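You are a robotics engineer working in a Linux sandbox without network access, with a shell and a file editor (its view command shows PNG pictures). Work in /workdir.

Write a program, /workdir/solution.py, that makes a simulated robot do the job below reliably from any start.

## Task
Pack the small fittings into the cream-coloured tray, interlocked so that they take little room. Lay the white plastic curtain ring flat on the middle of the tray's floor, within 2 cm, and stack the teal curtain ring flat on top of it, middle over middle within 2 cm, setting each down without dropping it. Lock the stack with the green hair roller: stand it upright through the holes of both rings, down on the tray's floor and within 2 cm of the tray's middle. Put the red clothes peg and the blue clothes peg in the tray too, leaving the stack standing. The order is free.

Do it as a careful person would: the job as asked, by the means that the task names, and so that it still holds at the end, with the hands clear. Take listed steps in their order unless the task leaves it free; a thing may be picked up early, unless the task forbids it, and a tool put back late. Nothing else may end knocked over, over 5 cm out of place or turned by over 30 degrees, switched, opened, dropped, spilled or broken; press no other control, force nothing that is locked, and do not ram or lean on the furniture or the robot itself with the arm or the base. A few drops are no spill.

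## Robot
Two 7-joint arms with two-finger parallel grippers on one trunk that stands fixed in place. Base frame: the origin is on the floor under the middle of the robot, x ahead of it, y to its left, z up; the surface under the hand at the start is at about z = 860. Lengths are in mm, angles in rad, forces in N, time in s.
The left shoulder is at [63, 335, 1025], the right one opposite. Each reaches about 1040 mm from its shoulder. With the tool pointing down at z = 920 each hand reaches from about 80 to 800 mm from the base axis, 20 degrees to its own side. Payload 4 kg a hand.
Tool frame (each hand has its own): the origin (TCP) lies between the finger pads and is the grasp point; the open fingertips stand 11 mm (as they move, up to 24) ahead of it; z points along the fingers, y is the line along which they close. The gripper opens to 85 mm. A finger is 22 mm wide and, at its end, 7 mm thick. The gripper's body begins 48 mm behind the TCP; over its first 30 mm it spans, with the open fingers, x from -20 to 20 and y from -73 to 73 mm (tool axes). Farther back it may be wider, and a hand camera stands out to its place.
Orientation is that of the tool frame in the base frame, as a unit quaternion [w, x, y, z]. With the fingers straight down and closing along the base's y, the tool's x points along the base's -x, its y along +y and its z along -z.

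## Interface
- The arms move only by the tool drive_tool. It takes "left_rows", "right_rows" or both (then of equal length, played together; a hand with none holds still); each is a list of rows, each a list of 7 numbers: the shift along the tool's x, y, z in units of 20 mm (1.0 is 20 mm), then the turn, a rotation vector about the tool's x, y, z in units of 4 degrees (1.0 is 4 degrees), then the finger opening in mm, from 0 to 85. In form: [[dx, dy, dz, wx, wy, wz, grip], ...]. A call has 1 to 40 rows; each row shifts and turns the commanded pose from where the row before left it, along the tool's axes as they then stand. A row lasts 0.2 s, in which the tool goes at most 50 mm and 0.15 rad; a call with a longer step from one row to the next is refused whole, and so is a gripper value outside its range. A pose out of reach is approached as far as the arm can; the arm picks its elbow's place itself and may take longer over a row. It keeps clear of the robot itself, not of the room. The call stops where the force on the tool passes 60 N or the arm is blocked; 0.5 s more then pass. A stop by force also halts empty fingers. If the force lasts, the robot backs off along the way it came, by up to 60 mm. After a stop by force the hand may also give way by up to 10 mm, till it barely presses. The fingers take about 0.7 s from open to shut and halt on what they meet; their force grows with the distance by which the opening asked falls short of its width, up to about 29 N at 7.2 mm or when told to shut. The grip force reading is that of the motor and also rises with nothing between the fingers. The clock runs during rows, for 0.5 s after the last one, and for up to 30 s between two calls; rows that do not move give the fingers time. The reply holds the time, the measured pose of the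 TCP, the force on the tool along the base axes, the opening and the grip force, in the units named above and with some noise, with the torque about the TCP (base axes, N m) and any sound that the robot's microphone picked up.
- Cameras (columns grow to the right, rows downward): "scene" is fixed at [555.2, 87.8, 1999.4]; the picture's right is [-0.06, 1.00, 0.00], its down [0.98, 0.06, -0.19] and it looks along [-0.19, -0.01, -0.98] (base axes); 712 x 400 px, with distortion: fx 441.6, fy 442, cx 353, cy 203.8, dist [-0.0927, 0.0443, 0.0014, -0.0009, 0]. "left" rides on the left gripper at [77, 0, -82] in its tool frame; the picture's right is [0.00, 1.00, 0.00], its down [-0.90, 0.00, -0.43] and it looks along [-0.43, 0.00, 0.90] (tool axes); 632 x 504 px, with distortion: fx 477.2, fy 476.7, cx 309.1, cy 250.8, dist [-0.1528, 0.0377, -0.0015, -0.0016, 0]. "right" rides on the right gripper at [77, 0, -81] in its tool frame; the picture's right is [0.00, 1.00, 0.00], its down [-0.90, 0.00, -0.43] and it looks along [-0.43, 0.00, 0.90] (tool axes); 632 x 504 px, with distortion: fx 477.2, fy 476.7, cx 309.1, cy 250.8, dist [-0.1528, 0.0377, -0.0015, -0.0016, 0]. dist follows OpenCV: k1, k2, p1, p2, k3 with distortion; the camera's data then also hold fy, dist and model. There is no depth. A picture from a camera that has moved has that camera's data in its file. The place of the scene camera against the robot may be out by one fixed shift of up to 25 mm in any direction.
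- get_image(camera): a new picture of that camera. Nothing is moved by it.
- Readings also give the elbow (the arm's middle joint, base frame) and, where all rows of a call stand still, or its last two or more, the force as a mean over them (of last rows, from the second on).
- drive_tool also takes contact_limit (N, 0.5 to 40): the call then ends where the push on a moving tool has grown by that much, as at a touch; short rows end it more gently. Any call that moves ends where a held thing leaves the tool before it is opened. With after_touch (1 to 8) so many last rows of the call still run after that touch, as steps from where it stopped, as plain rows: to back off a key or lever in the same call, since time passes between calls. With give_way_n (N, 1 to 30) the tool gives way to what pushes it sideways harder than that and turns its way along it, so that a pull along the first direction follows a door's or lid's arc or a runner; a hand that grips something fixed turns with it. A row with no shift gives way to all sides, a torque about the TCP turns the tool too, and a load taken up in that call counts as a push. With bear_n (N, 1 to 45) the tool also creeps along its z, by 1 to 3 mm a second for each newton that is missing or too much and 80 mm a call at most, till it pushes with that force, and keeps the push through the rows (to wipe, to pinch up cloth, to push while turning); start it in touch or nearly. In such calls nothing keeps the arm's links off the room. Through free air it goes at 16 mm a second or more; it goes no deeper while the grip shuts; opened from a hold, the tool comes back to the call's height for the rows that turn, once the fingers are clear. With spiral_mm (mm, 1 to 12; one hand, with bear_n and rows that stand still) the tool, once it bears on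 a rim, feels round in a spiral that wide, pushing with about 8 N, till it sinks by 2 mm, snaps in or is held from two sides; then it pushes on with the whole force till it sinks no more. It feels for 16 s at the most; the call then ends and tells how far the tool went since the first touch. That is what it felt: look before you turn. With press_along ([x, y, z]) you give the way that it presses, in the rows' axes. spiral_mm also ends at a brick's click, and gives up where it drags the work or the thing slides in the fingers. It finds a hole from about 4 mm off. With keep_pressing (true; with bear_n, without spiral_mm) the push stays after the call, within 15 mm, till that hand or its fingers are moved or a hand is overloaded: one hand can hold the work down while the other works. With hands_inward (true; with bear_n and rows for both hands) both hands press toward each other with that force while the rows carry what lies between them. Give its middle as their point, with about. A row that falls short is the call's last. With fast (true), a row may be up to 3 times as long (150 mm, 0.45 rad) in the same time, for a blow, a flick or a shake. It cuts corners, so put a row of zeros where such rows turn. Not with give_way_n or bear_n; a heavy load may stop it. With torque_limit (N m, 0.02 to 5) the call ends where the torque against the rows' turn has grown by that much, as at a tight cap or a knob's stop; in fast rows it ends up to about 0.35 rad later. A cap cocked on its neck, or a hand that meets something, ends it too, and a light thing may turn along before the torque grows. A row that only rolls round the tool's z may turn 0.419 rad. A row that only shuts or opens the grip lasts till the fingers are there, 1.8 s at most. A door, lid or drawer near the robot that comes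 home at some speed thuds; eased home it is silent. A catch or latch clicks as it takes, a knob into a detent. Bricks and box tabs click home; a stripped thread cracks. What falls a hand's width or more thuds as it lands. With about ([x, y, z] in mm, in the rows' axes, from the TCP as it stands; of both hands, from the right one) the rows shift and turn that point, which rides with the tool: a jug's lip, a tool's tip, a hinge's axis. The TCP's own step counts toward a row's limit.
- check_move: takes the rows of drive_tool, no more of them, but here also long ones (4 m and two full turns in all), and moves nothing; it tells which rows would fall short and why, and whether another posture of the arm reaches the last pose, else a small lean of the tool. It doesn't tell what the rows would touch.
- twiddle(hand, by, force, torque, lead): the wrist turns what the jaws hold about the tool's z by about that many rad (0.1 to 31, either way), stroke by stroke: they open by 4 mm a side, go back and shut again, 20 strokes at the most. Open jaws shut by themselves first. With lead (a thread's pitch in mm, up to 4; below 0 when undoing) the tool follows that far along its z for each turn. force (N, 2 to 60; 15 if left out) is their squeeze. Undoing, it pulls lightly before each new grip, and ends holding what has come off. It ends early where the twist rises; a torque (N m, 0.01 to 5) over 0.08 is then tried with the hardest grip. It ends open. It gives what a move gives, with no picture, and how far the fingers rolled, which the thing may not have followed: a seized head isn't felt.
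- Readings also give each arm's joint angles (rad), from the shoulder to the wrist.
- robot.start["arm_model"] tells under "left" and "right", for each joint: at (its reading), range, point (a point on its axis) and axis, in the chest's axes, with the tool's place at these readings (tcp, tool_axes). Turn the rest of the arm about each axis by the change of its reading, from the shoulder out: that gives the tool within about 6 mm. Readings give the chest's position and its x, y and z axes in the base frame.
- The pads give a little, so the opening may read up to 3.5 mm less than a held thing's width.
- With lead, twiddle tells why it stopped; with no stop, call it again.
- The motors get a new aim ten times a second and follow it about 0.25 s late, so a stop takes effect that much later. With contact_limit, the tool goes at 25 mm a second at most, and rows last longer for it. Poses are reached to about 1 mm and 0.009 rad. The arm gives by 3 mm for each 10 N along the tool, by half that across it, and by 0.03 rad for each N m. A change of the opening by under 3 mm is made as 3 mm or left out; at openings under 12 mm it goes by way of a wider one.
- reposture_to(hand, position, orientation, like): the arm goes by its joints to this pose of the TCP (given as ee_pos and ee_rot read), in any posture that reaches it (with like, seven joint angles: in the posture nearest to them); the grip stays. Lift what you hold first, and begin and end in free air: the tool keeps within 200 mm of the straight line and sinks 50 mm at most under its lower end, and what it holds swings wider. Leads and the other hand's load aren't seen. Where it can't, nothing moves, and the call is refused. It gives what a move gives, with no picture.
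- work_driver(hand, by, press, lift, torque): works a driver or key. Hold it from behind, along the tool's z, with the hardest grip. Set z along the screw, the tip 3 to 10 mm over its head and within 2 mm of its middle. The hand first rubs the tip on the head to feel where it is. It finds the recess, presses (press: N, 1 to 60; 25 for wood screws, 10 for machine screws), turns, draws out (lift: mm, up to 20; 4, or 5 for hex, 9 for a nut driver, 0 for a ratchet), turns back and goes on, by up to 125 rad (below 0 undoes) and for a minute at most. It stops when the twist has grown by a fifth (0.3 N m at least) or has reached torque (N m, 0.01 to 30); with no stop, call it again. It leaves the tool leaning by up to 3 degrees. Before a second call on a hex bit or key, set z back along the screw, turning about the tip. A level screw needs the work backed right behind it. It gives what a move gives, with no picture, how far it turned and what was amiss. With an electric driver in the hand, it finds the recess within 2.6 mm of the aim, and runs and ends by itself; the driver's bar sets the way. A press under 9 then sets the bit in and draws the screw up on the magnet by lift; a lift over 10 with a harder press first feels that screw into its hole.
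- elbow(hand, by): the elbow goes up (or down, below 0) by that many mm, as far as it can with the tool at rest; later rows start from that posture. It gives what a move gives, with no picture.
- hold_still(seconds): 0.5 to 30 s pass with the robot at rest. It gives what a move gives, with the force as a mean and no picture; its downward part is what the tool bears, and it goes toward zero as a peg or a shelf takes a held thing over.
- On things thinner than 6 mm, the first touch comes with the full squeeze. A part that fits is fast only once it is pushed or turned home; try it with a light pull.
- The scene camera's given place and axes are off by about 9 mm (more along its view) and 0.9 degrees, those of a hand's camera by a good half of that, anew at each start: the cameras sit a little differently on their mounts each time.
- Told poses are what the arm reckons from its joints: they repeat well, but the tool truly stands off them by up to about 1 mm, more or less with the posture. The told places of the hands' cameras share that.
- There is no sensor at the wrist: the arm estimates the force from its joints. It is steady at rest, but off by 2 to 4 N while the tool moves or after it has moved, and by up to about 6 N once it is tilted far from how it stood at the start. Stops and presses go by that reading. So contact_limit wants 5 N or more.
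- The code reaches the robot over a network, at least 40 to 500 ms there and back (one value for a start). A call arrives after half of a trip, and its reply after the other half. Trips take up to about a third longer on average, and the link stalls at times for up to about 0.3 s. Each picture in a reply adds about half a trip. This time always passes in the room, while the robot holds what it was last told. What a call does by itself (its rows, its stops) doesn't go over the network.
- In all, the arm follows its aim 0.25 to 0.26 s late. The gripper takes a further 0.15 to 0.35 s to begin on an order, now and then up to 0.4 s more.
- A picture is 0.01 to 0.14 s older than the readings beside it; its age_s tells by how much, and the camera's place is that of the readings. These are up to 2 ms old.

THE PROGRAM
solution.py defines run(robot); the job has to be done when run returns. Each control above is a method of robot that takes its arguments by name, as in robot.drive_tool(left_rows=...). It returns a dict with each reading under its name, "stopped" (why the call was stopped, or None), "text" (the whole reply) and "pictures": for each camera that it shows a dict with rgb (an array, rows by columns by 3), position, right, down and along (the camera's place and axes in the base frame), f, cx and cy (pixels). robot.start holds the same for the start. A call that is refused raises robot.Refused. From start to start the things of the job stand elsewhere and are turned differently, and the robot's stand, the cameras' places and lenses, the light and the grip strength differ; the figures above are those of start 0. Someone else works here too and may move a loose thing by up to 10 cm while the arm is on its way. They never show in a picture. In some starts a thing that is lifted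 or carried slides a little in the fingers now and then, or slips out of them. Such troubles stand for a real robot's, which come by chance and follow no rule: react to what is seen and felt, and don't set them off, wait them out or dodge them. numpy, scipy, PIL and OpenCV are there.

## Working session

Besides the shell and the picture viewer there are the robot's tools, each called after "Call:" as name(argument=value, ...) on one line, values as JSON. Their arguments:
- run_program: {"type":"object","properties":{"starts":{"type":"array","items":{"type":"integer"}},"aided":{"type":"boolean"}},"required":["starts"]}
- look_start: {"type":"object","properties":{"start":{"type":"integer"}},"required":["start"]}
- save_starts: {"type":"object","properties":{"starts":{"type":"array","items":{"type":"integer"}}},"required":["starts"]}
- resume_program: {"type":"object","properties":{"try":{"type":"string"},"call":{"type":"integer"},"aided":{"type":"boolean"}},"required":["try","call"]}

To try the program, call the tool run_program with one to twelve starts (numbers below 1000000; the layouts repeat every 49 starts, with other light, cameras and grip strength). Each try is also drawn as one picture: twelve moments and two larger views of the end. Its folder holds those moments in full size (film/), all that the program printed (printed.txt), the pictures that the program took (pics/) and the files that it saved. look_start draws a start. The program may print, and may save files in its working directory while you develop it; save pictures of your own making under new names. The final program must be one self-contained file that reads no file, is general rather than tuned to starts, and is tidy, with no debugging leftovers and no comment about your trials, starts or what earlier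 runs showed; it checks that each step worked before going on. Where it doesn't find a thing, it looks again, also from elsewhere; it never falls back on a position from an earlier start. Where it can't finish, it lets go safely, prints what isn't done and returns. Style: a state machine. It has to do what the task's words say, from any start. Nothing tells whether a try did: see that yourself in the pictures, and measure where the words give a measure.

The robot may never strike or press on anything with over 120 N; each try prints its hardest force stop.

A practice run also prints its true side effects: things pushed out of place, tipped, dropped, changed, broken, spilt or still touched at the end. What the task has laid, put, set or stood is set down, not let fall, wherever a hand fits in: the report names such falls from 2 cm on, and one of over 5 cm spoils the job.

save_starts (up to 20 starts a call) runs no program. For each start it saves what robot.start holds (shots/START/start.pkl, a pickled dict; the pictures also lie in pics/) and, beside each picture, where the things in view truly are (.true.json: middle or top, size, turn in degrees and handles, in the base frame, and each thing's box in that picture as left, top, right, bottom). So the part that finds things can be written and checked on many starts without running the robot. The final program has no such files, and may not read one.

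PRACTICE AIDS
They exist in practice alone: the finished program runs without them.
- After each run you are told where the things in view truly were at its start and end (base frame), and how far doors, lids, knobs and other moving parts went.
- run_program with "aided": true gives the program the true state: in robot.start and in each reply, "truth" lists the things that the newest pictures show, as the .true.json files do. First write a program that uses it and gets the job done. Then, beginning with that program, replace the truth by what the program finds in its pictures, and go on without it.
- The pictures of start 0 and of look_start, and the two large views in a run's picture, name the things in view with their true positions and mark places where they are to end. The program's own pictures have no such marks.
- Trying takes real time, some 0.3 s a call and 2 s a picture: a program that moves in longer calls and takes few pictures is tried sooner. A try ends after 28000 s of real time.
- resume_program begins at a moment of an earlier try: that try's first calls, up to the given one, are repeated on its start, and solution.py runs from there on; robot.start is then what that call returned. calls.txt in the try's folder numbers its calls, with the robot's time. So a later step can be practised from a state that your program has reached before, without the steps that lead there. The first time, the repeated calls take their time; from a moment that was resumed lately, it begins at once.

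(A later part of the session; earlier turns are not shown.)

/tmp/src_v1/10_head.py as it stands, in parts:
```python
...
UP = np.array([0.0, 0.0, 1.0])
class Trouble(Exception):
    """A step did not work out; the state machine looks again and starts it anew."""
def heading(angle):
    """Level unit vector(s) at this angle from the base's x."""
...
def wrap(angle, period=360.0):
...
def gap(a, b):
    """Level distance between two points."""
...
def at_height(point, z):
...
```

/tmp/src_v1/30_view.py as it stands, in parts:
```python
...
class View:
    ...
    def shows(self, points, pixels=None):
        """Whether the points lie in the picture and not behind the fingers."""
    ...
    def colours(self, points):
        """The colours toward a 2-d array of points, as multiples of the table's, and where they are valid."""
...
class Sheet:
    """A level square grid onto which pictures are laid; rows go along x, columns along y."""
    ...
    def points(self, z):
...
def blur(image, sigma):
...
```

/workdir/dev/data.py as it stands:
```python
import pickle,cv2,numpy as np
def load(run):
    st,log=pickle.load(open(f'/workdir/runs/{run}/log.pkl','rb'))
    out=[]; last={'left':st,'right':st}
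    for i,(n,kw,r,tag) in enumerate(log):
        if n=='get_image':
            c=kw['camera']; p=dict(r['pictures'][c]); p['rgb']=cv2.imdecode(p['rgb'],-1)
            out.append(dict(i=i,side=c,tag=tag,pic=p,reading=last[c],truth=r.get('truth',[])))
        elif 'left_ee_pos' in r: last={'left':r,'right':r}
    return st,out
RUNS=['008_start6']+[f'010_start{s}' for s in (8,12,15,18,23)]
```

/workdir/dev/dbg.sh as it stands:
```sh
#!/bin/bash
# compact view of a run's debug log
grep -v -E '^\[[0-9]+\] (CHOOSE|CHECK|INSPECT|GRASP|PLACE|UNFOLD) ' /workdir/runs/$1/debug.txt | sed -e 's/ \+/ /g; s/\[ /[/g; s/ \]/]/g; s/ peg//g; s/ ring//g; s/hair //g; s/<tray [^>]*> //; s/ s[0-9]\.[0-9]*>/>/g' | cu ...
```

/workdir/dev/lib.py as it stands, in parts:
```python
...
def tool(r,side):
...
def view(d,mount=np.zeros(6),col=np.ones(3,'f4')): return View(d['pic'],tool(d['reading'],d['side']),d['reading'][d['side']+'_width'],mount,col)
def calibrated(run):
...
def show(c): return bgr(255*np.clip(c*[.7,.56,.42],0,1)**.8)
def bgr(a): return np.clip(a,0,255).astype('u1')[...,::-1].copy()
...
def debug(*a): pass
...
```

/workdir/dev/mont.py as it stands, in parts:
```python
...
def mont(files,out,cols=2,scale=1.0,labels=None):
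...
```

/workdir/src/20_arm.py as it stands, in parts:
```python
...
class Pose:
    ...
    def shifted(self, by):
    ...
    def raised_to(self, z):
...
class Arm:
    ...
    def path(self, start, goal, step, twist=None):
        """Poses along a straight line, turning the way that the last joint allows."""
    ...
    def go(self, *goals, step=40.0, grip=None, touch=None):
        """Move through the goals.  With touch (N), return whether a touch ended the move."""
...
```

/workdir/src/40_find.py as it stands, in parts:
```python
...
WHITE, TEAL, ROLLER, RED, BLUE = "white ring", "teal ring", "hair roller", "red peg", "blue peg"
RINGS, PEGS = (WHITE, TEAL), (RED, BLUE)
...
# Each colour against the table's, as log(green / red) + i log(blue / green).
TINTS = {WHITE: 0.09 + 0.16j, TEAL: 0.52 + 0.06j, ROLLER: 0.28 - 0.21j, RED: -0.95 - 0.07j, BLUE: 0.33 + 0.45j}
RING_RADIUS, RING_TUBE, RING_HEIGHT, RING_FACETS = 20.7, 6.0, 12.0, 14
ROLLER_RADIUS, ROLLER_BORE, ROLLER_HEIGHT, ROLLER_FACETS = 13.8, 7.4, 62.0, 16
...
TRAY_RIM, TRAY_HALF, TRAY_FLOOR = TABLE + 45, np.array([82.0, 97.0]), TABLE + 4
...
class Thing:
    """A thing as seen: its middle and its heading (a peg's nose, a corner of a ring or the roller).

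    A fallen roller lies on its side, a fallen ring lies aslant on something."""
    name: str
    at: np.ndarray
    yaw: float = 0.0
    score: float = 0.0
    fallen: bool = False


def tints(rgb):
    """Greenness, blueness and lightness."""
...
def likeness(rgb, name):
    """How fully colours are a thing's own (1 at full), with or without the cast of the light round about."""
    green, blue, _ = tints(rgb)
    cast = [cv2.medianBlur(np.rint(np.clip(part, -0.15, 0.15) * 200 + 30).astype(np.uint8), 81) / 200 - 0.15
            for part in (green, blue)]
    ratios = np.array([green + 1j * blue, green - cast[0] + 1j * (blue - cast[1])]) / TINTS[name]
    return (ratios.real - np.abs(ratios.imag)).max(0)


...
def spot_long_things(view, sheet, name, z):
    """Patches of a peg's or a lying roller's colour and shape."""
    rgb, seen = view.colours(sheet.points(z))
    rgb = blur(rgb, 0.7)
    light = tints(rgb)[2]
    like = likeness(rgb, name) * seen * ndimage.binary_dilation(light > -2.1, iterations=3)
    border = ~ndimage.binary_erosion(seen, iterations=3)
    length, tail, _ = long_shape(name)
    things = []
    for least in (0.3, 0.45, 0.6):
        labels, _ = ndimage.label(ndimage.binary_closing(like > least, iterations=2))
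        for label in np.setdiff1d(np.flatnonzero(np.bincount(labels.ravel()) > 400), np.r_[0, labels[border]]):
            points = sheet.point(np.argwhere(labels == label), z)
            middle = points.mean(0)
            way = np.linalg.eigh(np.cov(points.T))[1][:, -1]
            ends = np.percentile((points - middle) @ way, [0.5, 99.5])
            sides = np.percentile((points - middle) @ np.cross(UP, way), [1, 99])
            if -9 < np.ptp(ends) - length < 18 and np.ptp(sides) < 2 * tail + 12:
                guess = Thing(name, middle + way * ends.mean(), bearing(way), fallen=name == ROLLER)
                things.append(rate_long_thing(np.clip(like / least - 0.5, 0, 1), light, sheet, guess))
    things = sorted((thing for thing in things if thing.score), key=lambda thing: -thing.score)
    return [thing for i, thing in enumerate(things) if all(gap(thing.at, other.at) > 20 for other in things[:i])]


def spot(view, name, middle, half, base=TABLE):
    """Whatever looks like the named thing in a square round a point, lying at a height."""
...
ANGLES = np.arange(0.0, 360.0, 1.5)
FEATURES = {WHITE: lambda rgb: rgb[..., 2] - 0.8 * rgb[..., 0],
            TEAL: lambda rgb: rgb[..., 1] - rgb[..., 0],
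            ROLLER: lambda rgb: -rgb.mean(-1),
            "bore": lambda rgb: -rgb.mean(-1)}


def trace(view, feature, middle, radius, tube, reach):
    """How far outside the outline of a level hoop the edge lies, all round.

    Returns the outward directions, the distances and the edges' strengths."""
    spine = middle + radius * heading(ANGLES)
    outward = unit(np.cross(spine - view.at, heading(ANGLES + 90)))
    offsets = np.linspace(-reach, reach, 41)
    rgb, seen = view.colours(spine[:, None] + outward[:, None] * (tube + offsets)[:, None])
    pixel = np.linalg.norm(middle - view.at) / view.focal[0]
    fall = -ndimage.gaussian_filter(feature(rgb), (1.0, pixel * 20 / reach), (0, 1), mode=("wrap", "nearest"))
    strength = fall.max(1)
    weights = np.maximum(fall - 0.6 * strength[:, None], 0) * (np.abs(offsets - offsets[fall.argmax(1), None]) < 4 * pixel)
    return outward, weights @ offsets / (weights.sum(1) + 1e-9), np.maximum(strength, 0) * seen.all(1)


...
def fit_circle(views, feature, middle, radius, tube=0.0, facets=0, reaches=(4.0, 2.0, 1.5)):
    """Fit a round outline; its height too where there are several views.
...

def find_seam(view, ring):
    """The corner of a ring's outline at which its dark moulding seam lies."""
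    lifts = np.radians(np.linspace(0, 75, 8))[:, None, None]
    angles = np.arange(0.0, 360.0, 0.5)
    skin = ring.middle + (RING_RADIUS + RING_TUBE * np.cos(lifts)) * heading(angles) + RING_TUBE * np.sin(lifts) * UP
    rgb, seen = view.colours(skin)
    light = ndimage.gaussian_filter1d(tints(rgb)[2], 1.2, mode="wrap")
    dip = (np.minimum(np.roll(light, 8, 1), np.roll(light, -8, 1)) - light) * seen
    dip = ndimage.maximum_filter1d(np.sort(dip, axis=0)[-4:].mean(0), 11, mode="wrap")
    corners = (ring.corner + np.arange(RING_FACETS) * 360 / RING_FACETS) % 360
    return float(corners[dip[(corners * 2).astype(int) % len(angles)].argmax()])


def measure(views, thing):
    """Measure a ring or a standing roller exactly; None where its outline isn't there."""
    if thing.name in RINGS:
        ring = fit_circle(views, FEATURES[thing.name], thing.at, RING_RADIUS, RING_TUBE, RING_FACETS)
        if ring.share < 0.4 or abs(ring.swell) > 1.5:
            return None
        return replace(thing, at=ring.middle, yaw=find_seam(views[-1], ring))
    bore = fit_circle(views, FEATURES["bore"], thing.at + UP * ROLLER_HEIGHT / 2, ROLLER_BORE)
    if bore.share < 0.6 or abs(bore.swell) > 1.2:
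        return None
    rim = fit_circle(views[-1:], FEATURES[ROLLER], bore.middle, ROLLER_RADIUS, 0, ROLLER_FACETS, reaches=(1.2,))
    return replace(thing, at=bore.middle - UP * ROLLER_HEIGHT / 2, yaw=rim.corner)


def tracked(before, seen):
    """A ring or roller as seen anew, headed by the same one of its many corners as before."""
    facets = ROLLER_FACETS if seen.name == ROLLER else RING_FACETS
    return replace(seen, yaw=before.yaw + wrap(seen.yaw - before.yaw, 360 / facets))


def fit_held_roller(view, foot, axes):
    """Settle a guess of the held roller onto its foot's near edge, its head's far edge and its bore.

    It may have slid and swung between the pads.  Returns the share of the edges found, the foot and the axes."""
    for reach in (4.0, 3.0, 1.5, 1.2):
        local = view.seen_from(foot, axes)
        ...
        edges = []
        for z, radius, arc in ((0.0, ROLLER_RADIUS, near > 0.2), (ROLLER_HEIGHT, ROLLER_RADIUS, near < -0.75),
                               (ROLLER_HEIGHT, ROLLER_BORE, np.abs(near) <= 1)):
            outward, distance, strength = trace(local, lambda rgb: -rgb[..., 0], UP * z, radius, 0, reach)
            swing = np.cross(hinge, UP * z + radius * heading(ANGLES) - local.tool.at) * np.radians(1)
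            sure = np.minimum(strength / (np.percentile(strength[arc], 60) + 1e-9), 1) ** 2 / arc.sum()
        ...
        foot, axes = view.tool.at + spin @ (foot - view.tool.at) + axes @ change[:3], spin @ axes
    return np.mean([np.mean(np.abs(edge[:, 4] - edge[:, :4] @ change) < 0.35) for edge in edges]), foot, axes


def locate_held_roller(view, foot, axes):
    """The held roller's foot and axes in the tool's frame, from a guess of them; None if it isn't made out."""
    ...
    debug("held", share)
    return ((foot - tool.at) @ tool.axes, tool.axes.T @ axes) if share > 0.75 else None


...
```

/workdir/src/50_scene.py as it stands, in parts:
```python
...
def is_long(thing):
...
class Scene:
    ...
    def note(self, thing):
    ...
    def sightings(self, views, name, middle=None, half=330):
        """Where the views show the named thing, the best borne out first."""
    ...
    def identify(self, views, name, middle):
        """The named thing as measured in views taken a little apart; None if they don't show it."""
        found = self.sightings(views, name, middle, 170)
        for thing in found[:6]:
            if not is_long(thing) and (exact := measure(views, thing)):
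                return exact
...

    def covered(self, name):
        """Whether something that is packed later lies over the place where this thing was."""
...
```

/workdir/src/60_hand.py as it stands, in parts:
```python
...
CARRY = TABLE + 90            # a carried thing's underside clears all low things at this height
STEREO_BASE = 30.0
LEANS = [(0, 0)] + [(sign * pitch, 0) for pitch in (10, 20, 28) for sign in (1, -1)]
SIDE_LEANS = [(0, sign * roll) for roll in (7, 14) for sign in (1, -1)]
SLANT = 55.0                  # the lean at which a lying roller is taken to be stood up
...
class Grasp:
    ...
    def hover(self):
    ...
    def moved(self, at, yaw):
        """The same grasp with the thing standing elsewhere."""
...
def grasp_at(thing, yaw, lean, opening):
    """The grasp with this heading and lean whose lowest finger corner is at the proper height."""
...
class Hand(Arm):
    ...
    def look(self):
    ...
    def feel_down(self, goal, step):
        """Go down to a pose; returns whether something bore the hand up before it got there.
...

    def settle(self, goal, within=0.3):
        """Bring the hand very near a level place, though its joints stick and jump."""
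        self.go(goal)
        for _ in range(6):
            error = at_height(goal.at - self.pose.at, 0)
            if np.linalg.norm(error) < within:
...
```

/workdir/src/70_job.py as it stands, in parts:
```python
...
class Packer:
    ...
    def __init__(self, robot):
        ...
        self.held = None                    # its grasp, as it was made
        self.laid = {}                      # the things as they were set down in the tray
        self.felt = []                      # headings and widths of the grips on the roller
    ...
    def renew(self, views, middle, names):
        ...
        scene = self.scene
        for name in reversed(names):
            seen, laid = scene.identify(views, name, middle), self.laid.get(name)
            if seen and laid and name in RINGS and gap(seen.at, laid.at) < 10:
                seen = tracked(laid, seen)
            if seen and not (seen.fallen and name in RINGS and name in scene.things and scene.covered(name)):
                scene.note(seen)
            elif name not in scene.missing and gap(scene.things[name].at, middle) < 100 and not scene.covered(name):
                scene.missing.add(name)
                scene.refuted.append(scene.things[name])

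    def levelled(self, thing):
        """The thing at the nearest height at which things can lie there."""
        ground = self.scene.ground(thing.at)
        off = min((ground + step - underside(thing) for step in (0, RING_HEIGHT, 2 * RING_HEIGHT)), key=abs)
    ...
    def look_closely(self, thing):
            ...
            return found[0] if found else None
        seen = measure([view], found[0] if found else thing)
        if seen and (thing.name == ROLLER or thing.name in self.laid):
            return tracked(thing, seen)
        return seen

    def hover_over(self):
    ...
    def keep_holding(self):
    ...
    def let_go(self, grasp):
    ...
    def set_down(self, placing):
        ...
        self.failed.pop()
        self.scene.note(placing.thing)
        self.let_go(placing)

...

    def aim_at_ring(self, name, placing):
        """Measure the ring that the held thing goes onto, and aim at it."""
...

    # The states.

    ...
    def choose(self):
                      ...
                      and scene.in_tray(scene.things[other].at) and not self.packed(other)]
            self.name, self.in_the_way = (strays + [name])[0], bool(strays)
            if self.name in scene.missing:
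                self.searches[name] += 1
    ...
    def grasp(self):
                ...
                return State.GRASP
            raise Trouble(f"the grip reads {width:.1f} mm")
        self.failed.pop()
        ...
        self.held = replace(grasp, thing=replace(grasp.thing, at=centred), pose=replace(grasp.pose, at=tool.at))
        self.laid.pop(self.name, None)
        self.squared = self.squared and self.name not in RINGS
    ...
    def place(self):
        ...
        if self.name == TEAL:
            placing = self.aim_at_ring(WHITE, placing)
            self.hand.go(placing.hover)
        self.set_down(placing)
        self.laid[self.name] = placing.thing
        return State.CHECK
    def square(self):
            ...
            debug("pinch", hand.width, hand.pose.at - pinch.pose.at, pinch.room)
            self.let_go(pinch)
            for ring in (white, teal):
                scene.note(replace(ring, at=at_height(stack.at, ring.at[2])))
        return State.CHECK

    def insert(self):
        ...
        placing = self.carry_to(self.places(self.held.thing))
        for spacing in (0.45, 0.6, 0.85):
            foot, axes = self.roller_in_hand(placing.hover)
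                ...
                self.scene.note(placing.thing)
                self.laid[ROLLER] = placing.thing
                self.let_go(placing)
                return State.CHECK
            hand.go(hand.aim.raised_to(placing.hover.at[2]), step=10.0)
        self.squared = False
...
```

View /workdir/view/a.png

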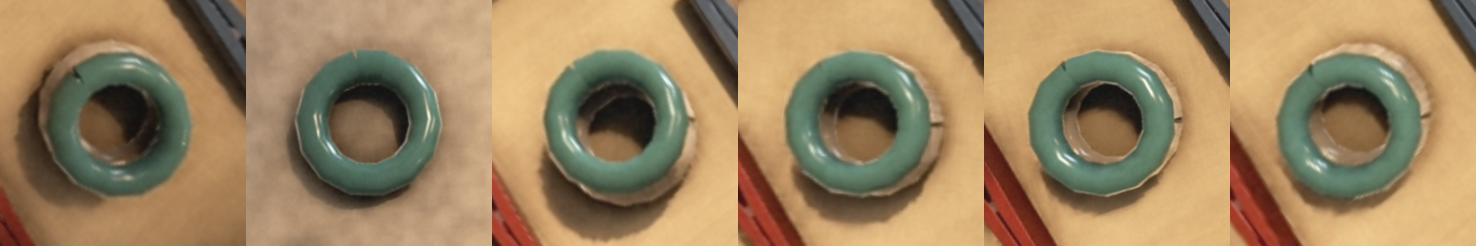

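```bash
cd /workdir && for r in 0 25 12; do echo == $r; dev/dbg.sh 012_start$r 150 | grep -E 'trouble|try |foot|held|aim|SURVEY|width|PUT|pinch' | awk '{printf "%s | ", $0} END {print ""}'; done; dev/dbg.sh 012_start12 250 | grep -E 'tray|wall' | sed 's/<blue[^>]*>//; s/<red[^>]*>//' | cut -c1-150
```

```text
== 0
[8] SURVEY None | [62] width 12.00 | [90] width 12.00 | [124] width 46.80 | [155] width 46.80 | [158] aim [-1.2 0.2 0.] -0.00 | [176] pinch 46.80 [-0.5 0. -0.6] 6.90 | [182] pinch 46.80 [-0.5 -0.1 -1.2] 2.75 | [188] pinch 46.80 [-0.3 -0.4 -1.5] 17.73 | [211] width 27.60 | [219] width 26.80 | [227] width 24.40 | [231] held 0.69 | [233] held 0.74 | [235] held 0.66 | [237] held 0.60 | [239] aim [-0.2 -0.3 0.] -2.50 | [248] try 0 [0. 0. 0.] [-0.9 -0.4 23.9] | [254] try 1 [-0.3 0.3 0.] [-0.3 0. 23.9] | [261] try 2 [0.1 -0.6 0.] [0.2 -1.1 23.6] | [266] try 3 [0.5 0.6 0.] [0.7 0.1 23.9] | [276] try 4 [-0.9 -0.2 0.] [-0.5 -0.1 23.9] | [286] try 5 [0.8 -0.5 0.] [0.4 0. 23.8] | [296] try 6 [-0.3 1.1 0.] [0.3 1.7 24.] | [304] try 7 [-0.5 -1.1 0.] [-0.4 -1.3 23.8] | [308] held 0.67 | [310] held 0.66 | [312] held 0.67 | [314] held 0.57 | [316] aim [0.4 -1. 0.] -0.74 | [325] try 0 [0. 0. 0.] [0.5 -0.4 -0.1] | 
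== 25
[9] SURVEY None | [60] width 12.00 | [90] width 12.00 | [120] width 46.80 | [153] width 46.80 | [156] aim [0.1 -1.2 0.] 0.40 | [175] pinch 46.80 [0.5 0.2 0.3] 4.86 | [181] pinch 46.80 [0.3 0. -0.4] 17.18 | [187] pinch 46.80 [-0.1 0. -1.] 13.90 | [209] width 28.10 | [217] width 24.50 | [221] held 0.88 | [221] foot [0.2 0.1 -0.4] | [223] aim [0.6 0.3 0.] 1.28 | [227] try 0 [0. 0. 0.] [0. 0.1 12.4] | [237] try 1 [-0.3 0.3 0.] [-0.6 0.5 0.5] | 
== 12
[9] SURVEY None | [62] width 12.00 | [99] width 12.30 | [132] width 46.80 | [168] width 46.80 | [171] aim [-0.5 -1.2 0.] 0.34 | [189] pinch 46.80 [-0.3 0.3 -0.7] 8.26 | [195] pinch 46.80 [-0.3 0.1 -1.3] 16.55 | [201] pinch 46.80 [-0.4 0. -1.7] 2.42 | [210] SURVEY blue | [273] width 46.80 | [274] PUT_ASIDE teal | [302] width 46.80 | [305] aim [-1.3 1. 0.] 3.13 | [320] SURVEY blue | [363] pinch 46.80 [-0.1 0.7 -0.8] 9.70 | [369] pinch 46.80 [-0.2 0.5 -1.3] 15.91 | [375] pinch 46.80 [0. 0.8 -1.1] 3.08 | [401] width 46.80 | [402] PUT_ASIDE teal | [422] SURVEY blue | [484] width 46.80 | [487] aim [-0.2 -1.5 0.] 0.44 | [505] pinch 46.80 [0.7 -0.4 -0.4] 15.20 | [511] pinch 46.80 [0.2 0.7 -0.8] 5.00 | [517] pinch 46.80 [0.5 -0. -0.6] 8.08 | [540] width 26.80 | [548] width 24.40 | [552] held 0.56 | [554] held 0.53 | [556] held 0.70 | [558] held 0.74 | [560] aim [0.6 -0.7 0.] 0.02 | [564] try 0 [0. 0. 0.] [0.6 -0.3 23.8] | [568] try 1 [-0.3 0.3 0.] [-0.5 -0.2 24.1] | [572] try 2 [0.1 -0.6 0.] [0.2 -1.2 24.] | [576] try 3 [0.5 0.6 0.] [0.6 0.4 0.2] | 
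[37] wall -587.00 <white [356.2 -326.8 866.] y0> <roller [296. 243.8 891.] y0>   <teal [635.9 167.9 866.] y0>
[45] tray 
[83] tray  
[118] tray   
[149] tray <white [305. 51.7 869.9] y-1>   
[185] tray <white [304.5 50.5 870.] y-0>   <teal [305.2 51.9 880.7] y-0> 
[210] tray <white [304.8 51.2 870.] y-0>   <teal [303.3 51.9 880.7] y-1> missing=blue
[249] wall -587.00 <white [304.8 51.2 870.] y-0> <roller [296. 243.8 891.] y0>   <teal [303.3 51.9 880.7] y-1>
[257] tray <white [304.4 51.3 881.4] y-1>   <teal [304.3 51.6 880.6] y-1> 
[289] tray <white [304.2 51.2 869.2] y-1>   
[320] tray <white [302.9 52.3 870.] y2>   <teal [302.6 52.9 880.2] y1> missing=blue
[351] wall -587.00 <white [302.9 52.3 870.] y2> <roller [296. 243.8 891.] y0>   <teal [302.6 52.9 880.2] y1>
[359] tray <white [304.2 50.9 875.8] y-1>   <teal [303.7 52.6 881.] y1> 
[384] tray <white [304.2 52.5 881.6] y-4>   <teal [304.2 52.6 880.4] y-1> 
[422] tray <white [301. 55.1 870.] y0 s0.44 fallen>   missing=blue
[460] wall -587.00 <white [301. 55.1 870.] y0 s0.44 fallen> <roller [296. 243.8 891.] y0>   <teal [438.8 197.8 868.6] y31>
[468] tray <white [304.2 53.8 870.2] y1>   
[501] tray <white [304. 52.4 870.] y1>   <teal [304.3 52.3 880.8] y1> 
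[527] tray <white [304.2 52.3 870.] y1>   <teal [303.1 52.4 879.7] y2> 
[585] tray <white [304.2 52.3 870.] y1> <roller [303.4 51.5 893.] y9>   <teal [302.5 52.2 878.3] y3> 
```

```bash
cd /workdir && cat > /tmp/v.py <<'E'
from lib import *
ims=[]
def near(o,i): return min(o,key=lambda d:abs(d['i']-i))
for run,I in (('012_start0',(230,232,234)),('012_start12',(551,553,555))):
    o=calibrated(run)
    for i in I:
        v=near(o,i)['view']
        im=bgr(255*np.clip(np.log(v.rgb/8)/np.log(230/8),0,1))[210:504,200:420]
        ims.append(im)
o=calibrated('012_start12')
for i,at in ((207,(265,17)),(209,(265,17)),(317,(265,17)),(419,(265,17)),(419,(305,52)),(421,(305,52))):
    v=near(o,i)['view']; im,ok=v.colours(Sheet(at,55,.5).points(871)); ims.append(show(im*(.6+.4*ok[...,None])))
    print(i,[ (t.at,round(t.score,2)) for t in spot(v,BLUE,(305,52),170,864)])
mont(ims,'view/a.png',6,1.1)
E
dev/py /tmp/v.py
```

```text
207 []
209 []
317 []
419 []
419 []
421 []
```

View /workdir/view/a.png

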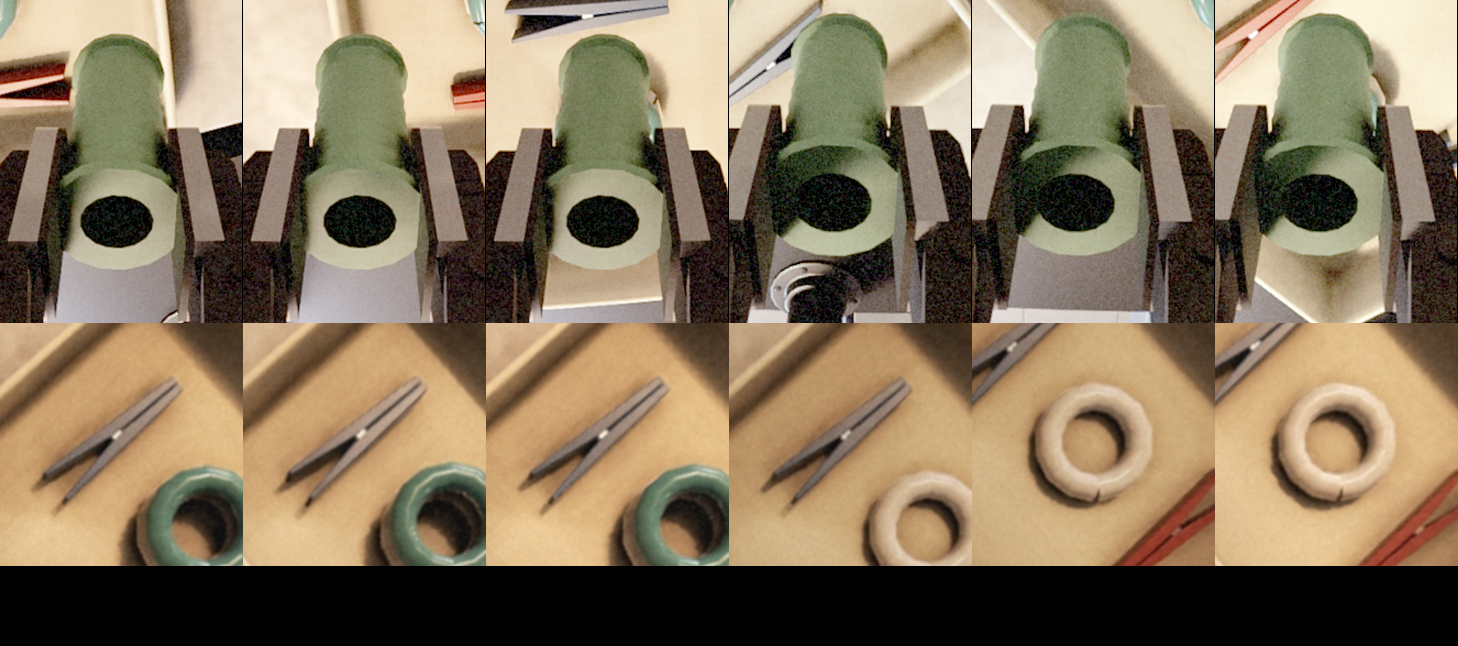

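```bash
cd /workdir && cat > /tmp/v.py <<'E'
from lib import *
def near(o,i): return min(o,key=lambda d:abs(d['i']-i))
o=calibrated('012_start12')
for i,at,yaw in ((207,(265,17),130),(419,(265,17),130),(116,(265,17),130)):
    v=near(o,i)['view']; at=np.array([*at,876.])
    P=at+np.array([[a,b] for a in (12,20,28) for b in (2,6,25)])@heading(np.array([yaw,yaw+90.]))
    rgb,_=v.colours(P[None]); print(np.array(tints(rgb))[:,0])
# seam evidence
def seam_table(view,mid,corner,name,mode):
    lifts=np.radians(np.linspace(-10,120,12))[:,None,None]
    angles=np.arange(0.0,360.0,0.5)
    skin=mid+(RING_RADIUS+RING_TUBE*np.cos(lifts))*heading(angles)+RING_TUBE*np.sin(lifts)*UP
    rgb,seen=view.colours(skin)
    return ndimage.gaussian_filter1d(np.log(rgb),1.0,axis=1,mode='wrap'),seen
ims=[]
for run,I in (('012_start6',(253,255,276,302,192)),('012_start12',(419,184,166))):
  o=calibrated(run)
  for i in I:
    d=near(o,i); v=d['view']
    T=[t for t in d['truth'] if t['name']=='curtain ring' and 'centre' in t]
    t=min(T,key=lambda t:gap(t['centre'],v.spot())-t['centre'][2])
    mid=np.array(t['centre']); c=fit_circle([v],FEATURES[WHITE if i==419 else TEAL],mid,RING_RADIUS,RING_TUBE,14)
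    L,seen=seam_table(v,c.middle,0,0,0)
    im=show(np.exp(L)*1.3); im=cv2.resize(im,None,fx=2,fy=5); x=int(t['yaw']%360*4); cv2.line(im,(x,52),(x,60),(0,0,255),2)
    ims.append(im); print(i,round(v.tool.at[2]),round(wrap(c.corner-t['yaw'],360/14),1),round(c.share,2))
mont(ims,'view/a.png',1,1)
E
dev/py /tmp/v.py
```

```text
[[ 0.04  0.06 -0.07  0.03  0.04 -0.08  0.06  0.04 -0.06]
 [ 0.15  0.16 -0.18  0.14  0.16 -0.17  0.12  0.13 -0.17]
 [-0.15 -0.19 -0.03 -0.08 -0.11 -0.01 -0.01 -0.11  0.01]]
[[ 0.03  0.07 -0.06  0.02  0.04 -0.05  0.04  0.04 -0.05]
 [ 0.14  0.13 -0.19  0.16  0.15 -0.21  0.13  0.13 -0.19]
 [-0.26 -0.36 -0.11 -0.25 -0.25 -0.13 -0.12 -0.17 -0.11]]
[[ 0.28  0.27 -0.09  0.28  0.23 -0.09  0.23  0.2  -0.09]
 [ 0.36  0.36 -0.2   0.38  0.37 -0.18  0.4   0.36 -0.21]
 [-0.93 -0.81 -0.09 -0.99 -0.87 -0.07 -0.82 -0.82 -0.08]]
253 1120 1.3 0.99
255 973 0.3 1.0
276 1120 0.1 0.99
302 1120 -3.3 0.93
192 974 -0.8 0.96
419 1120 -0.4 0.66
184 1120 -1.2 0.97
166 974 -0.6 0.92
```

View /workdir/view/a.png

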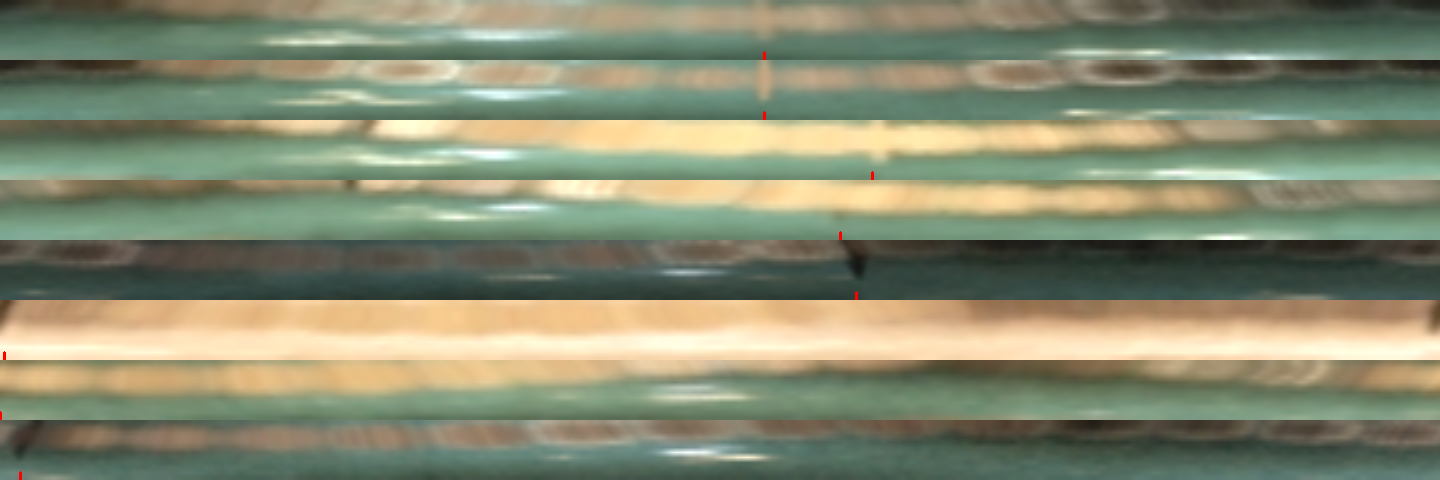

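```bash
cd /workdir && cat > dev/sets.py <<'E'
"""ring crops with truth from aided runs -> /tmp/rings.pkl"""
from lib import *
import os
def aided_runs(): return RUNS+sorted(r for r in os.listdir('/workdir/runs') if r>='012' and os.path.exists(f'/workdir/runs/{r}/log.pkl') and os.path.exists(f'/workdir/runs/{r}/AIDED'))
def ring_cases(run):
    for d in calibrated(run):
        v=d['view']
        if v.opening<80: continue
        T=[t for t in d['truth'] if t['name']=='curtain ring' and 'centre' in t and t['tilt']<3]
        R=[t for t in d['truth'] if 'roller' in t['name'] and 'centre' in t]
        for t in T:
            c=np.array(t['centre'])
            if any(u is not t and gap(u['centre'],c)<50 and u['centre'][2]>c[2] for u in T+R): continue
            if not v.shows(c+30*heading(ANGLES)).all() or gap(c,v.at)>230: continue
            rgb,_=v.colours((c+UP*5+21*heading(ANGLES))[None]); name=TEAL if np.median(tints(rgb)[0])>.28 else WHITE
            yield d,name,c,t['yaw']
E
touch runs/012_*/AIDED 2>/dev/null; for r in runs/012_*; do touch $r/AIDED; done
cat > /tmp/seam.py <<'E'
from sets import *
def evid(view,ring,name,mode):
    lifts=np.radians(np.linspace(0,65,8))[:,None,None]; angles=np.arange(0.0,360.0,0.5)
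    skin=ring.middle+(RING_RADIUS+RING_TUBE*np.cos(lifts))*heading(angles)+RING_TUBE*np.sin(lifts)*UP
    rgb,seen=view.colours(skin); rgb=ndimage.gaussian_filter1d(rgb,1.2,axis=1,mode='wrap')
    def dip(f,k=8): return np.minimum(np.roll(f,k,1),np.roll(f,-k,1))-f
    g,b,l=tints(rgb); F=FEATURES[name](rgb)
    if mode==0: D=dip(l)
    if mode==1: D=dip(F)/np.percentile(F,75)
    if mode==2: D=np.maximum(dip(l),dip(g if name==TEAL else 2*b))
    if mode==3: D=np.maximum(dip(l),dip(F)/np.percentile(F,75))
    if mode==4: D=np.maximum(dip(l),0)+np.maximum(dip(1.5*g if name==TEAL else 2*b),0)
    if mode==5: D=np.maximum(dip(l,5),0)+np.maximum(dip(1.5*g if name==TEAL else 2*b,5),0)
    D=ndimage.maximum_filter1d(np.sort(D*seen,axis=0)[-4:].mean(0),11,mode='wrap')
    corners=(ring.corner+np.arange(14)*360/14)%360
    return corners,D[(corners*2).astype(int)%720]
res=[]
for run in aided_runs():
    for d,name,c,yaw in ring_cases(run):
        v=d['view']; ring=fit_circle([v],FEATURES[name],c,RING_RADIUS,RING_TUBE,14)
        row=[name==TEAL,v.tool.at[2]>1050,c[2]>868,wrap(ring.corner-yaw,360/14),ring.share]
        for m in range(6):
            C,D=evid(v,ring,name,m); k=np.abs(wrap(C-yaw)).argmin(); row+=[D[k],np.delete(D,[k,(k+7)%14]).max()]
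        res.append(row)
res=np.array(res)
for teal in (0,1):
  for far in (0,1):
    for tray in (0,1):
        r=res[(res[:,0]==teal)&(res[:,1]==far)&(res[:,2]==tray)]
        if len(r): print('teal',teal,'far',far,'tray',tray,len(r),'phase',np.percentile(abs(r[:,3]),[50,90,100]).round(1),'share',np.percentile(r[:,4],[0,10,50]),'right',[round(np.mean(r[:,5+2*m]>r[:,6+2*m]),2).item() for m in range(6)],'m4',np.percentile(r[:,13],[10,50]),np.percentile(r[:,14],[50,95]))
E
dev/py /tmp/seam.py
```

```text
teal 0 far 0 tray 0 5 phase [0.2 0.5 0.6] share [0.95 0.96 0.97] right [1.0, 1.0, 1.0, 1.0, 1.0, 1.0] m4 [0.69 0.93] [0.02 0.05]
teal 0 far 1 tray 0 33 phase [0.3 0.5 0.9] share [0.76 0.84 0.95] right [1.0, 1.0, 1.0, 1.0, 1.0, 1.0] m4 [0.27 0.79] [0.03 0.07]
teal 0 far 1 tray 1 29 phase [0.6 1.3 2.1] share [0.62 0.69 0.89] right [1.0, 1.0, 1.0, 1.0, 1.0, 1.0] m4 [0.41 0.97] [0.05 0.12]
teal 1 far 0 tray 0 8 phase [0.4 0.7 0.8] share [0.76 0.82 0.94] right [0.75, 1.0, 1.0, 1.0, 1.0, 1.0] m4 [0.37 0.59] [0.12 0.14]
teal 1 far 0 tray 1 11 phase [0.2 1.  1.2] share [0.72 0.83 0.93] right [0.82, 1.0, 1.0, 1.0, 1.0, 1.0] m4 [0.38 0.93] [0.16 0.19]
teal 1 far 1 tray 0 32 phase [0.6 1.2 2.1] share [0.85 0.91 0.98] right [0.59, 1.0, 0.75, 0.94, 0.88, 0.78] m4 [0.08 0.28] [0.1  0.15]
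teal 1 far 1 tray 1 105 phase [0.7 2.1 6.3] share [0.84 0.88 0.97] right [0.74, 0.95, 0.74, 0.91, 0.8, 0.82] m4 [0.08 0.57] [0.11 0.2 ]
```

```bash
cd /workdir && python3 - <<'E'
p='src/40_find.py'; s=open(p).read()
s=s.replace("BLUE: 0.33 + 0.45j","BLUE: 0.25 + 0.42j")
s=s.replace("np.clip(part, -0.15, 0.15) * 200 + 30).astype(np.uint8), 81) / 200 - 0.15","np.clip(part, -0.3, 0.3) * 200 + 60).astype(np.uint8), 81) / 200 - 0.3")
s=s.replace("for least in (0.3, 0.45, 0.6):","for least in (0.15, 0.3, 0.55):")
s=s.replace('''    A fallen roller lies on its side, a fallen ring lies aslant on something."""''','''    A fallen roller lies on its side, a fallen ring aslant on something.  Exact ones were measured closely."""''')
s=s.replace("    fallen: bool = False\n","    fallen: bool = False\n    exact: bool = False\n")
s=s.replace("def trace(view, feature, middle, radius, tube, reach):","def trace(view, feature, middle, radius, tube, reach, either_way=False):")
s=s.replace("    strength = fall.max(1)\n","    fall = np.abs(fall) if either_way else fall\n    strength = fall.max(1)\n")
a=s.index("def find_seam"); b=s.index("    bore = fit_circle(views")
s=s[:a]+'''def seam_depths(view, feature, middle, corners):
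    """How much a ring's colour gives way at each corner of its outline; its gap lies at one of them."""
    lifts = np.radians(np.linspace(0, 65, 8))[:, None, None]
    angles = np.arange(0.0, 360.0, 0.5)
    skin = middle + (RING_RADIUS + RING_TUBE * np.cos(lifts)) * heading(angles) + RING_TUBE * np.sin(lifts) * UP
    rgb, seen = view.colours(skin)
    colour = ndimage.gaussian_filter1d(feature(rgb), 1.2, mode="wrap")
    dip = (np.minimum(np.roll(colour, 8, 1), np.roll(colour, -8, 1)) - colour) * seen / np.percentile(colour, 75)
    dip = ndimage.maximum_filter1d(np.sort(dip, axis=0)[-4:].mean(0), 11, mode="wrap")
    return dip[(corners * 2).astype(int) % len(angles)]


def measure(views, thing):
    """Measure a ring or a standing roller exactly; None where its outline isn't there.

    A ring is six-sided to the touch, with a corner at its gap; where that is faint, a known heading decides."""
    if thing.name in RINGS:
        feature = FEATURES[thing.name]
        ring = fit_circle(views, feature, thing.at, RING_RADIUS, RING_TUBE, RING_FACETS, (7.0, 4.0, 2.0, 1.5))
        if ring.share < 0.4 or abs(ring.swell) > 1.5:
            return None
        corners = (ring.corner + np.arange(RING_FACETS) * 360 / RING_FACETS) % 360
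        odds = np.mean([seam_depths(view, feature, ring.middle, corners) for view in views], axis=0)
        odds -= thing.exact * 0.15 * np.minimum(np.abs(wrap(corners - thing.yaw, 60)) / 7, 1) ** 2
        return replace(thing, at=ring.middle, yaw=float(corners[odds.argmax()]), exact=True)
'''+s[b:]
a=s.index("def tracked"); b=s.index("def fit_held_roller")
s=s[:a]+s[b:]
s=s.replace("yaw=rim.corner)\n","yaw=thing.yaw + wrap(rim.corner - thing.yaw, 360 / ROLLER_FACETS), exact=True)\n")
s=s.replace("    return replace(thing, at=bore.middle - UP * ROLLER_HEIGHT / 2, yaw=thing.yaw + wrap(rim.corner - thing.yaw, 360 / ROLLER_FACETS), exact=True)",
"    yaw = thing.yaw + wrap(rim.corner - thing.yaw, 360 / ROLLER_FACETS)\n    return replace(thing, at=bore.middle - UP * ROLLER_HEIGHT / 2, yaw=yaw, exact=True)")
s=s.replace('''        for z, radius, arc in ((0.0, ROLLER_RADIUS, near > 0.2), (ROLLER_HEIGHT, ROLLER_RADIUS, near < -0.75),
                               (ROLLER_HEIGHT, ROLLER_BORE, np.abs(near) <= 1)):
            outward, distance, strength = trace(local, lambda rgb: -rgb[..., 0], UP * z, radius, 0, reach)
''','''        for z, radius, arc, either_way in ((0.0, ROLLER_RADIUS, near > 0.2, False),
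                                           (ROLLER_HEIGHT, ROLLER_RADIUS, near < -0.75, True),
                                           (ROLLER_HEIGHT, ROLLER_BORE, near > -2, False)):
            outward, distance, strength = trace(local, FEATURES["dark"], UP * z, radius, 0, reach, either_way)
''')
s=s.replace('''            ROLLER: lambda rgb: -rgb.mean(-1),
            "bore": lambda rgb: -rgb.mean(-1)}''','''            "dark": lambda rgb: -rgb[..., :2].mean(-1)}''').replace('FEATURES["bore"]','FEATURES["dark"]').replace("FEATURES[ROLLER]",'FEATURES["dark"]')
s=s.replace('''    return np.mean([np.mean(np.abs(edge[:, 4] - edge[:, :4] @ change) < 0.35) for edge in edges]), foot, axes''',
'''    near, far, bore = (np.mean(np.abs(edge[:, 4] - edge[:, :4] @ change) < 0.35) for edge in edges)
    return 0.45 * near + 0.2 * far + 0.35 * bore, foot, axes''').replace("if share > 0.75 else None","if share > 0.72 else None")
open(p,'w').write(s)

p='src/50_scene.py'; s=open(p).read()
s=s.replace('''        found = self.sightings(views, name, middle, 170)
        for thing in found[:6]:
            if not is_long''','''        found, known = self.sightings(views, name, middle, 170), self.things.get(name)
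        for thing in found[:6]:
            if known and known.exact and not is_long(thing) and gap(thing.at, known.at) < 10:
                thing = replace(known, at=at_height(thing.at, known.at[2]), fallen=False)
            if not is_long''')
open(p,'w').write(s)

p='src/60_hand.py'; s=open(p).read()
s=s.replace("def settle(self, goal, within=0.3):","def settle(self, goal, within=0.45):").replace("for _ in range(6):\n            error","for _ in range(2):\n            error")
open(p,'w').write(s)

p='src/70_job.py'; s=open(p).read()
s=s.replace("self.laid = {}                      # the things as they were set down in the tray","self.laid = set()                   # the things that were set down in the tray")
s=s.replace("self.laid.pop(self.name, None)","self.laid.discard(self.name)").replace("self.laid[self.name] = placing.thing","self.laid.add(self.name)").replace("self.laid[ROLLER] = placing.thing","self.laid.add(ROLLER)")
a=s.index("        for name in reversed(names):"); b=s.index("    def levelled")
s=s[:a]+'''        for name in reversed(names):
            seen = scene.identify(views, name, middle)
            known = None if name in scene.missing else scene.things[name]
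            stayed = seen and known and gap(seen.at, known.at) < 8
            if known and scene.covered(name) and (seen is None or seen.fallen or (stayed and name == WHITE)):
                continue
            if seen:
                scene.note(replace(seen, at=at_height(seen.at, known.at[2])) if stayed and name in self.laid else seen)
            elif known and gap(known.at, middle) < 100:
                scene.missing.add(name)
                scene.refuted.append(known)

'''+s[b:]
s=s.replace('''        seen = measure([view], found[0] if found else thing)
        if seen and (thing.name == ROLLER or thing.name in self.laid):
            return tracked(thing, seen)
        return seen
''','''        return measure([view], replace(thing, at=found[0].at) if found else thing)
''')
a=s.index("    def aim_at_ring"); b=s.index("    # The states.")
s=s[:a]+'''    def aim_at_ring(self, name, placing, side=0.0):
        """Measure the ring that the held thing goes onto from just beyond it; returns the new aim and the view."""
        ring, above = self.levelled(self.scene.things[name]), placing.pose.shifted(UP * 60)
        camera, sight = above.at + above.axes @ CAMERA, above.axes @ [-0.22, side, 1.0]
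        self.hand.go(above.shifted(ring.at - camera - sight * (ring.at - camera)[2] / sight[2]))
        self.keep_holding()
        view = self.hand.look()
        seen = measure([view], ring)
        if seen is None:
            raise Trouble(f"the {name} is not where it was")
        self.scene.note(seen)
        debug("aim", seen.at - ring.at, wrap(seen.yaw - ring.yaw, 60))
        yaw = placing.thing.yaw + wrap(seen.yaw - placing.thing.yaw, 60)
        return placing.moved(at_height(seen.at, placing.thing.at[2]), yaw), view

    def aim_roller(self, placing):
        """Measure the stack and the roller's seat in the fingers; returns the placing and the tool's pose for it."""
        held = self.held
        foot, axes = (held.thing.at - UP * ROLLER_HEIGHT / 2 - held.pose.at) @ held.pose.axes, held.pose.axes.T
        for side in (0.0, 0.2, -0.2):
            placing, view = self.aim_at_ring(TEAL, placing, side)
            if seat := locate_held_roller(view, foot, axes):
                debug("foot", seat[0] - foot)
                foot, axes = seat
                break
        tilt = np.degrees(np.arcsin((placing.pose.axes @ axes)[:, 2] @ heading(placing.pose.yaw)))
        pose = replace(placing.pose, pitch=placing.pose.pitch - (tilt if abs(tilt) > 1.5 else 0))
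        return placing, replace(pose, at=at_height(placing.thing.at, TRAY_FLOOR) - pose.axes @ foot)

    def feel_through(self, pose, spread):
        """Feel the roller down through both holes; while it stands on a ring, try the likeliest place left."""
        hand, offsets = self.hand, Sheet((0, 0), 5, 0.2).points(0.0)

        def near(offset, reach):
            return np.exp(-0.5 * ((offsets - at_height(offset, 0)) ** 2).sum(-1) / reach ** 2)

        chances, level, tries = near((0, 0), spread), 2 * RING_HEIGHT + 2, 8
        hand.go(pose.shifted(UP * 60))
        while tries:
            best = offsets.reshape(-1, 3)[blur(chances, 3.0).argmax()]
            hand.settle(pose.shifted(best + UP * (level + 3)))
            hand.feel_down(hand.aim.raised_to(pose.at[2] - 8), 1.5)
            self.keep_holding()
            last, touched = level, hand.pose.at - pose.at
            level, tries = touched[2], tries - 1
            debug("try", best[:2], touched)
            if level < RING_HEIGHT / 2:
                return True
            if level < 1.5 * RING_HEIGHT < last:
                chances, tries = near(touched, spread + 0.4), 14
            chances *= 1 - 0.95 * near(touched, 0.65)
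            hand.go(hand.aim.shifted(UP * 3))
        return False

'''+s[b:]
s=s.replace('''            placing = self.aim_at_ring(WHITE, placing)
            self.hand.go(placing.hover)
''','''            placing, _ = self.aim_at_ring(WHITE, placing)
            self.hand.go(placing.pose.shifted(UP * 50))
''')
a=s.index("        for spacing in (0.45"); b=s.index("                self.scene.note(placing.thing)\n                self.laid")
s=s[:a]+'''        for spread in (0.8, 1.2, 1.7, 2.4):
            placing, pose = self.aim_roller(placing)
            if self.feel_through(pose, spread):
'''+s[b:]
s=s.replace("hand.go(hand.aim.raised_to(placing.hover.at[2]), step=10.0)","hand.go(hand.aim.raised_to(pose.at[2] + 60), step=10.0)")
s=s.replace('''            self.let_go(pinch)
            for ring in (white, teal):
                scene.note(replace(ring, at=at_height(stack.at, ring.at[2])))
''','''            self.let_go(pinch)
            for ring in (white, teal):
                scene.note(replace(ring, at=at_height(stack.at, ring.at[2]), yaw=stack.yaw))
''')
s=s.replace('''            raise Trouble(f"the grip reads {width:.1f} mm")''','''            scene.note(replace(scene.things[self.name], exact=False))
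            raise Trouble(f"the grip reads {width:.1f} mm")''')
s=s.replace('''            self.name, self.in_the_way = (strays + [name])[0], bool(strays)
''','''            if not strays and name not in scene.missing and scene.covered(name):
                if name in PEGS:
                    continue
                break
            self.name, self.in_the_way = (strays + [name])[0], bool(strays)
''')
open(p,'w').write(s)
p='src/60_hand.py'; s=open(p).read()
s=s.replace("STEREO_BASE = 30.0\n","STEREO_BASE = 30.0\nCAMERA = np.array([77.0, 0.0, -82.0])   # in the tool's frame\n")
open(p,'w').write(s)
E
cat > /tmp/h3.py <<'E'
from lib import *
import lib
lib.debug=lambda *a: print(' ',round(a[1],2),end='')
for run in ('011_start0','012_start0','012_start12','012_start25'):
  for d in calibrated(run):
    v=d['view']
    if not 23<v.opening<26: continue
    pitch=round(v.tool.pitch/10)*10
    g=grasp_at(Thing(ROLLER,np.array([0,0,891.])),0,(pitch,0),42)
    foot=(g.thing.at-UP*31-g.pose.at)@g.pose.axes
    print(run,d['i'],end=''); r=locate_held_roller(v,foot,g.pose.axes.T)
    print(' ->',r and (r[0]-foot, float(round(np.degrees((g.pose.axes@r[1])[0,2]),2))))
E
dev/py /tmp/h3.py
```

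```text
011_start0 358  0.93 -> (array([-0.47, -0.38, -0.04]), 0.66)
011_start0 405  0.91 -> (array([-0.24, -0.96,  0.31]), 0.4)
011_start0 452  0.99 -> (array([ 0.55,  1.18, -0.28]), 0.23)
011_start0 492  0.91 -> (array([-1.26,  0.46, -0.02]), 0.07)
011_start0 522  0.98 -> (array([-2.35, -0.39,  0.17]), 0.25)
011_start0 526  0.92 -> (array([-3.03,  0.47,  0.16]), 0.36)
011_start0 528  0.56 -> None
012_start0 230  1.0 -> (array([-0.56, -0.17, -0.59]), 0.24)
012_start0 232  0.96 -> (array([-0.59,  0.02, -0.59]), 0.23)
012_start0 234  1.0 -> (array([-0.53, -0.3 , -0.22]), 0.23)
012_start0 236  0.9 -> (array([-2.31,  0.05,  0.7 ]), -0.81)
012_start0 238  0.59 -> None
012_start0 307  1.0 -> (array([-0.71,  0.12, -0.66]), 0.26)
012_start0 309  0.97 -> (array([-0.34, -0.63, -0.93]), 0.18)
012_start0 311  1.0 -> (array([-1.05, -0.11, -0.64]), 0.18)
012_start0 313  0.91 -> (array([-2.04,  0.33,  0.14]), -0.75)
012_start0 315  0.61 -> None
012_start12 551  0.93 -> (array([ 0.22,  0.77, -0.04]), 0.07)
012_start12 553  0.78 -> (array([-0.84,  0.67,  0.9 ]), -0.53)
012_start12 555  0.95 -> (array([ 0.23,  0.78, -0.07]), 0.09)
012_start12 557  0.9 -> (array([ 0.38,  0.62, -0.07]), 0.01)
012_start12 559  0.62 -> None
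012_start25 220  0.89 -> (array([-0.33,  0.11, -0.26]), 0.16)
012_start25 222  0.82 -> (array([-0.09,  0.35, -0.16]), 0.16)
```

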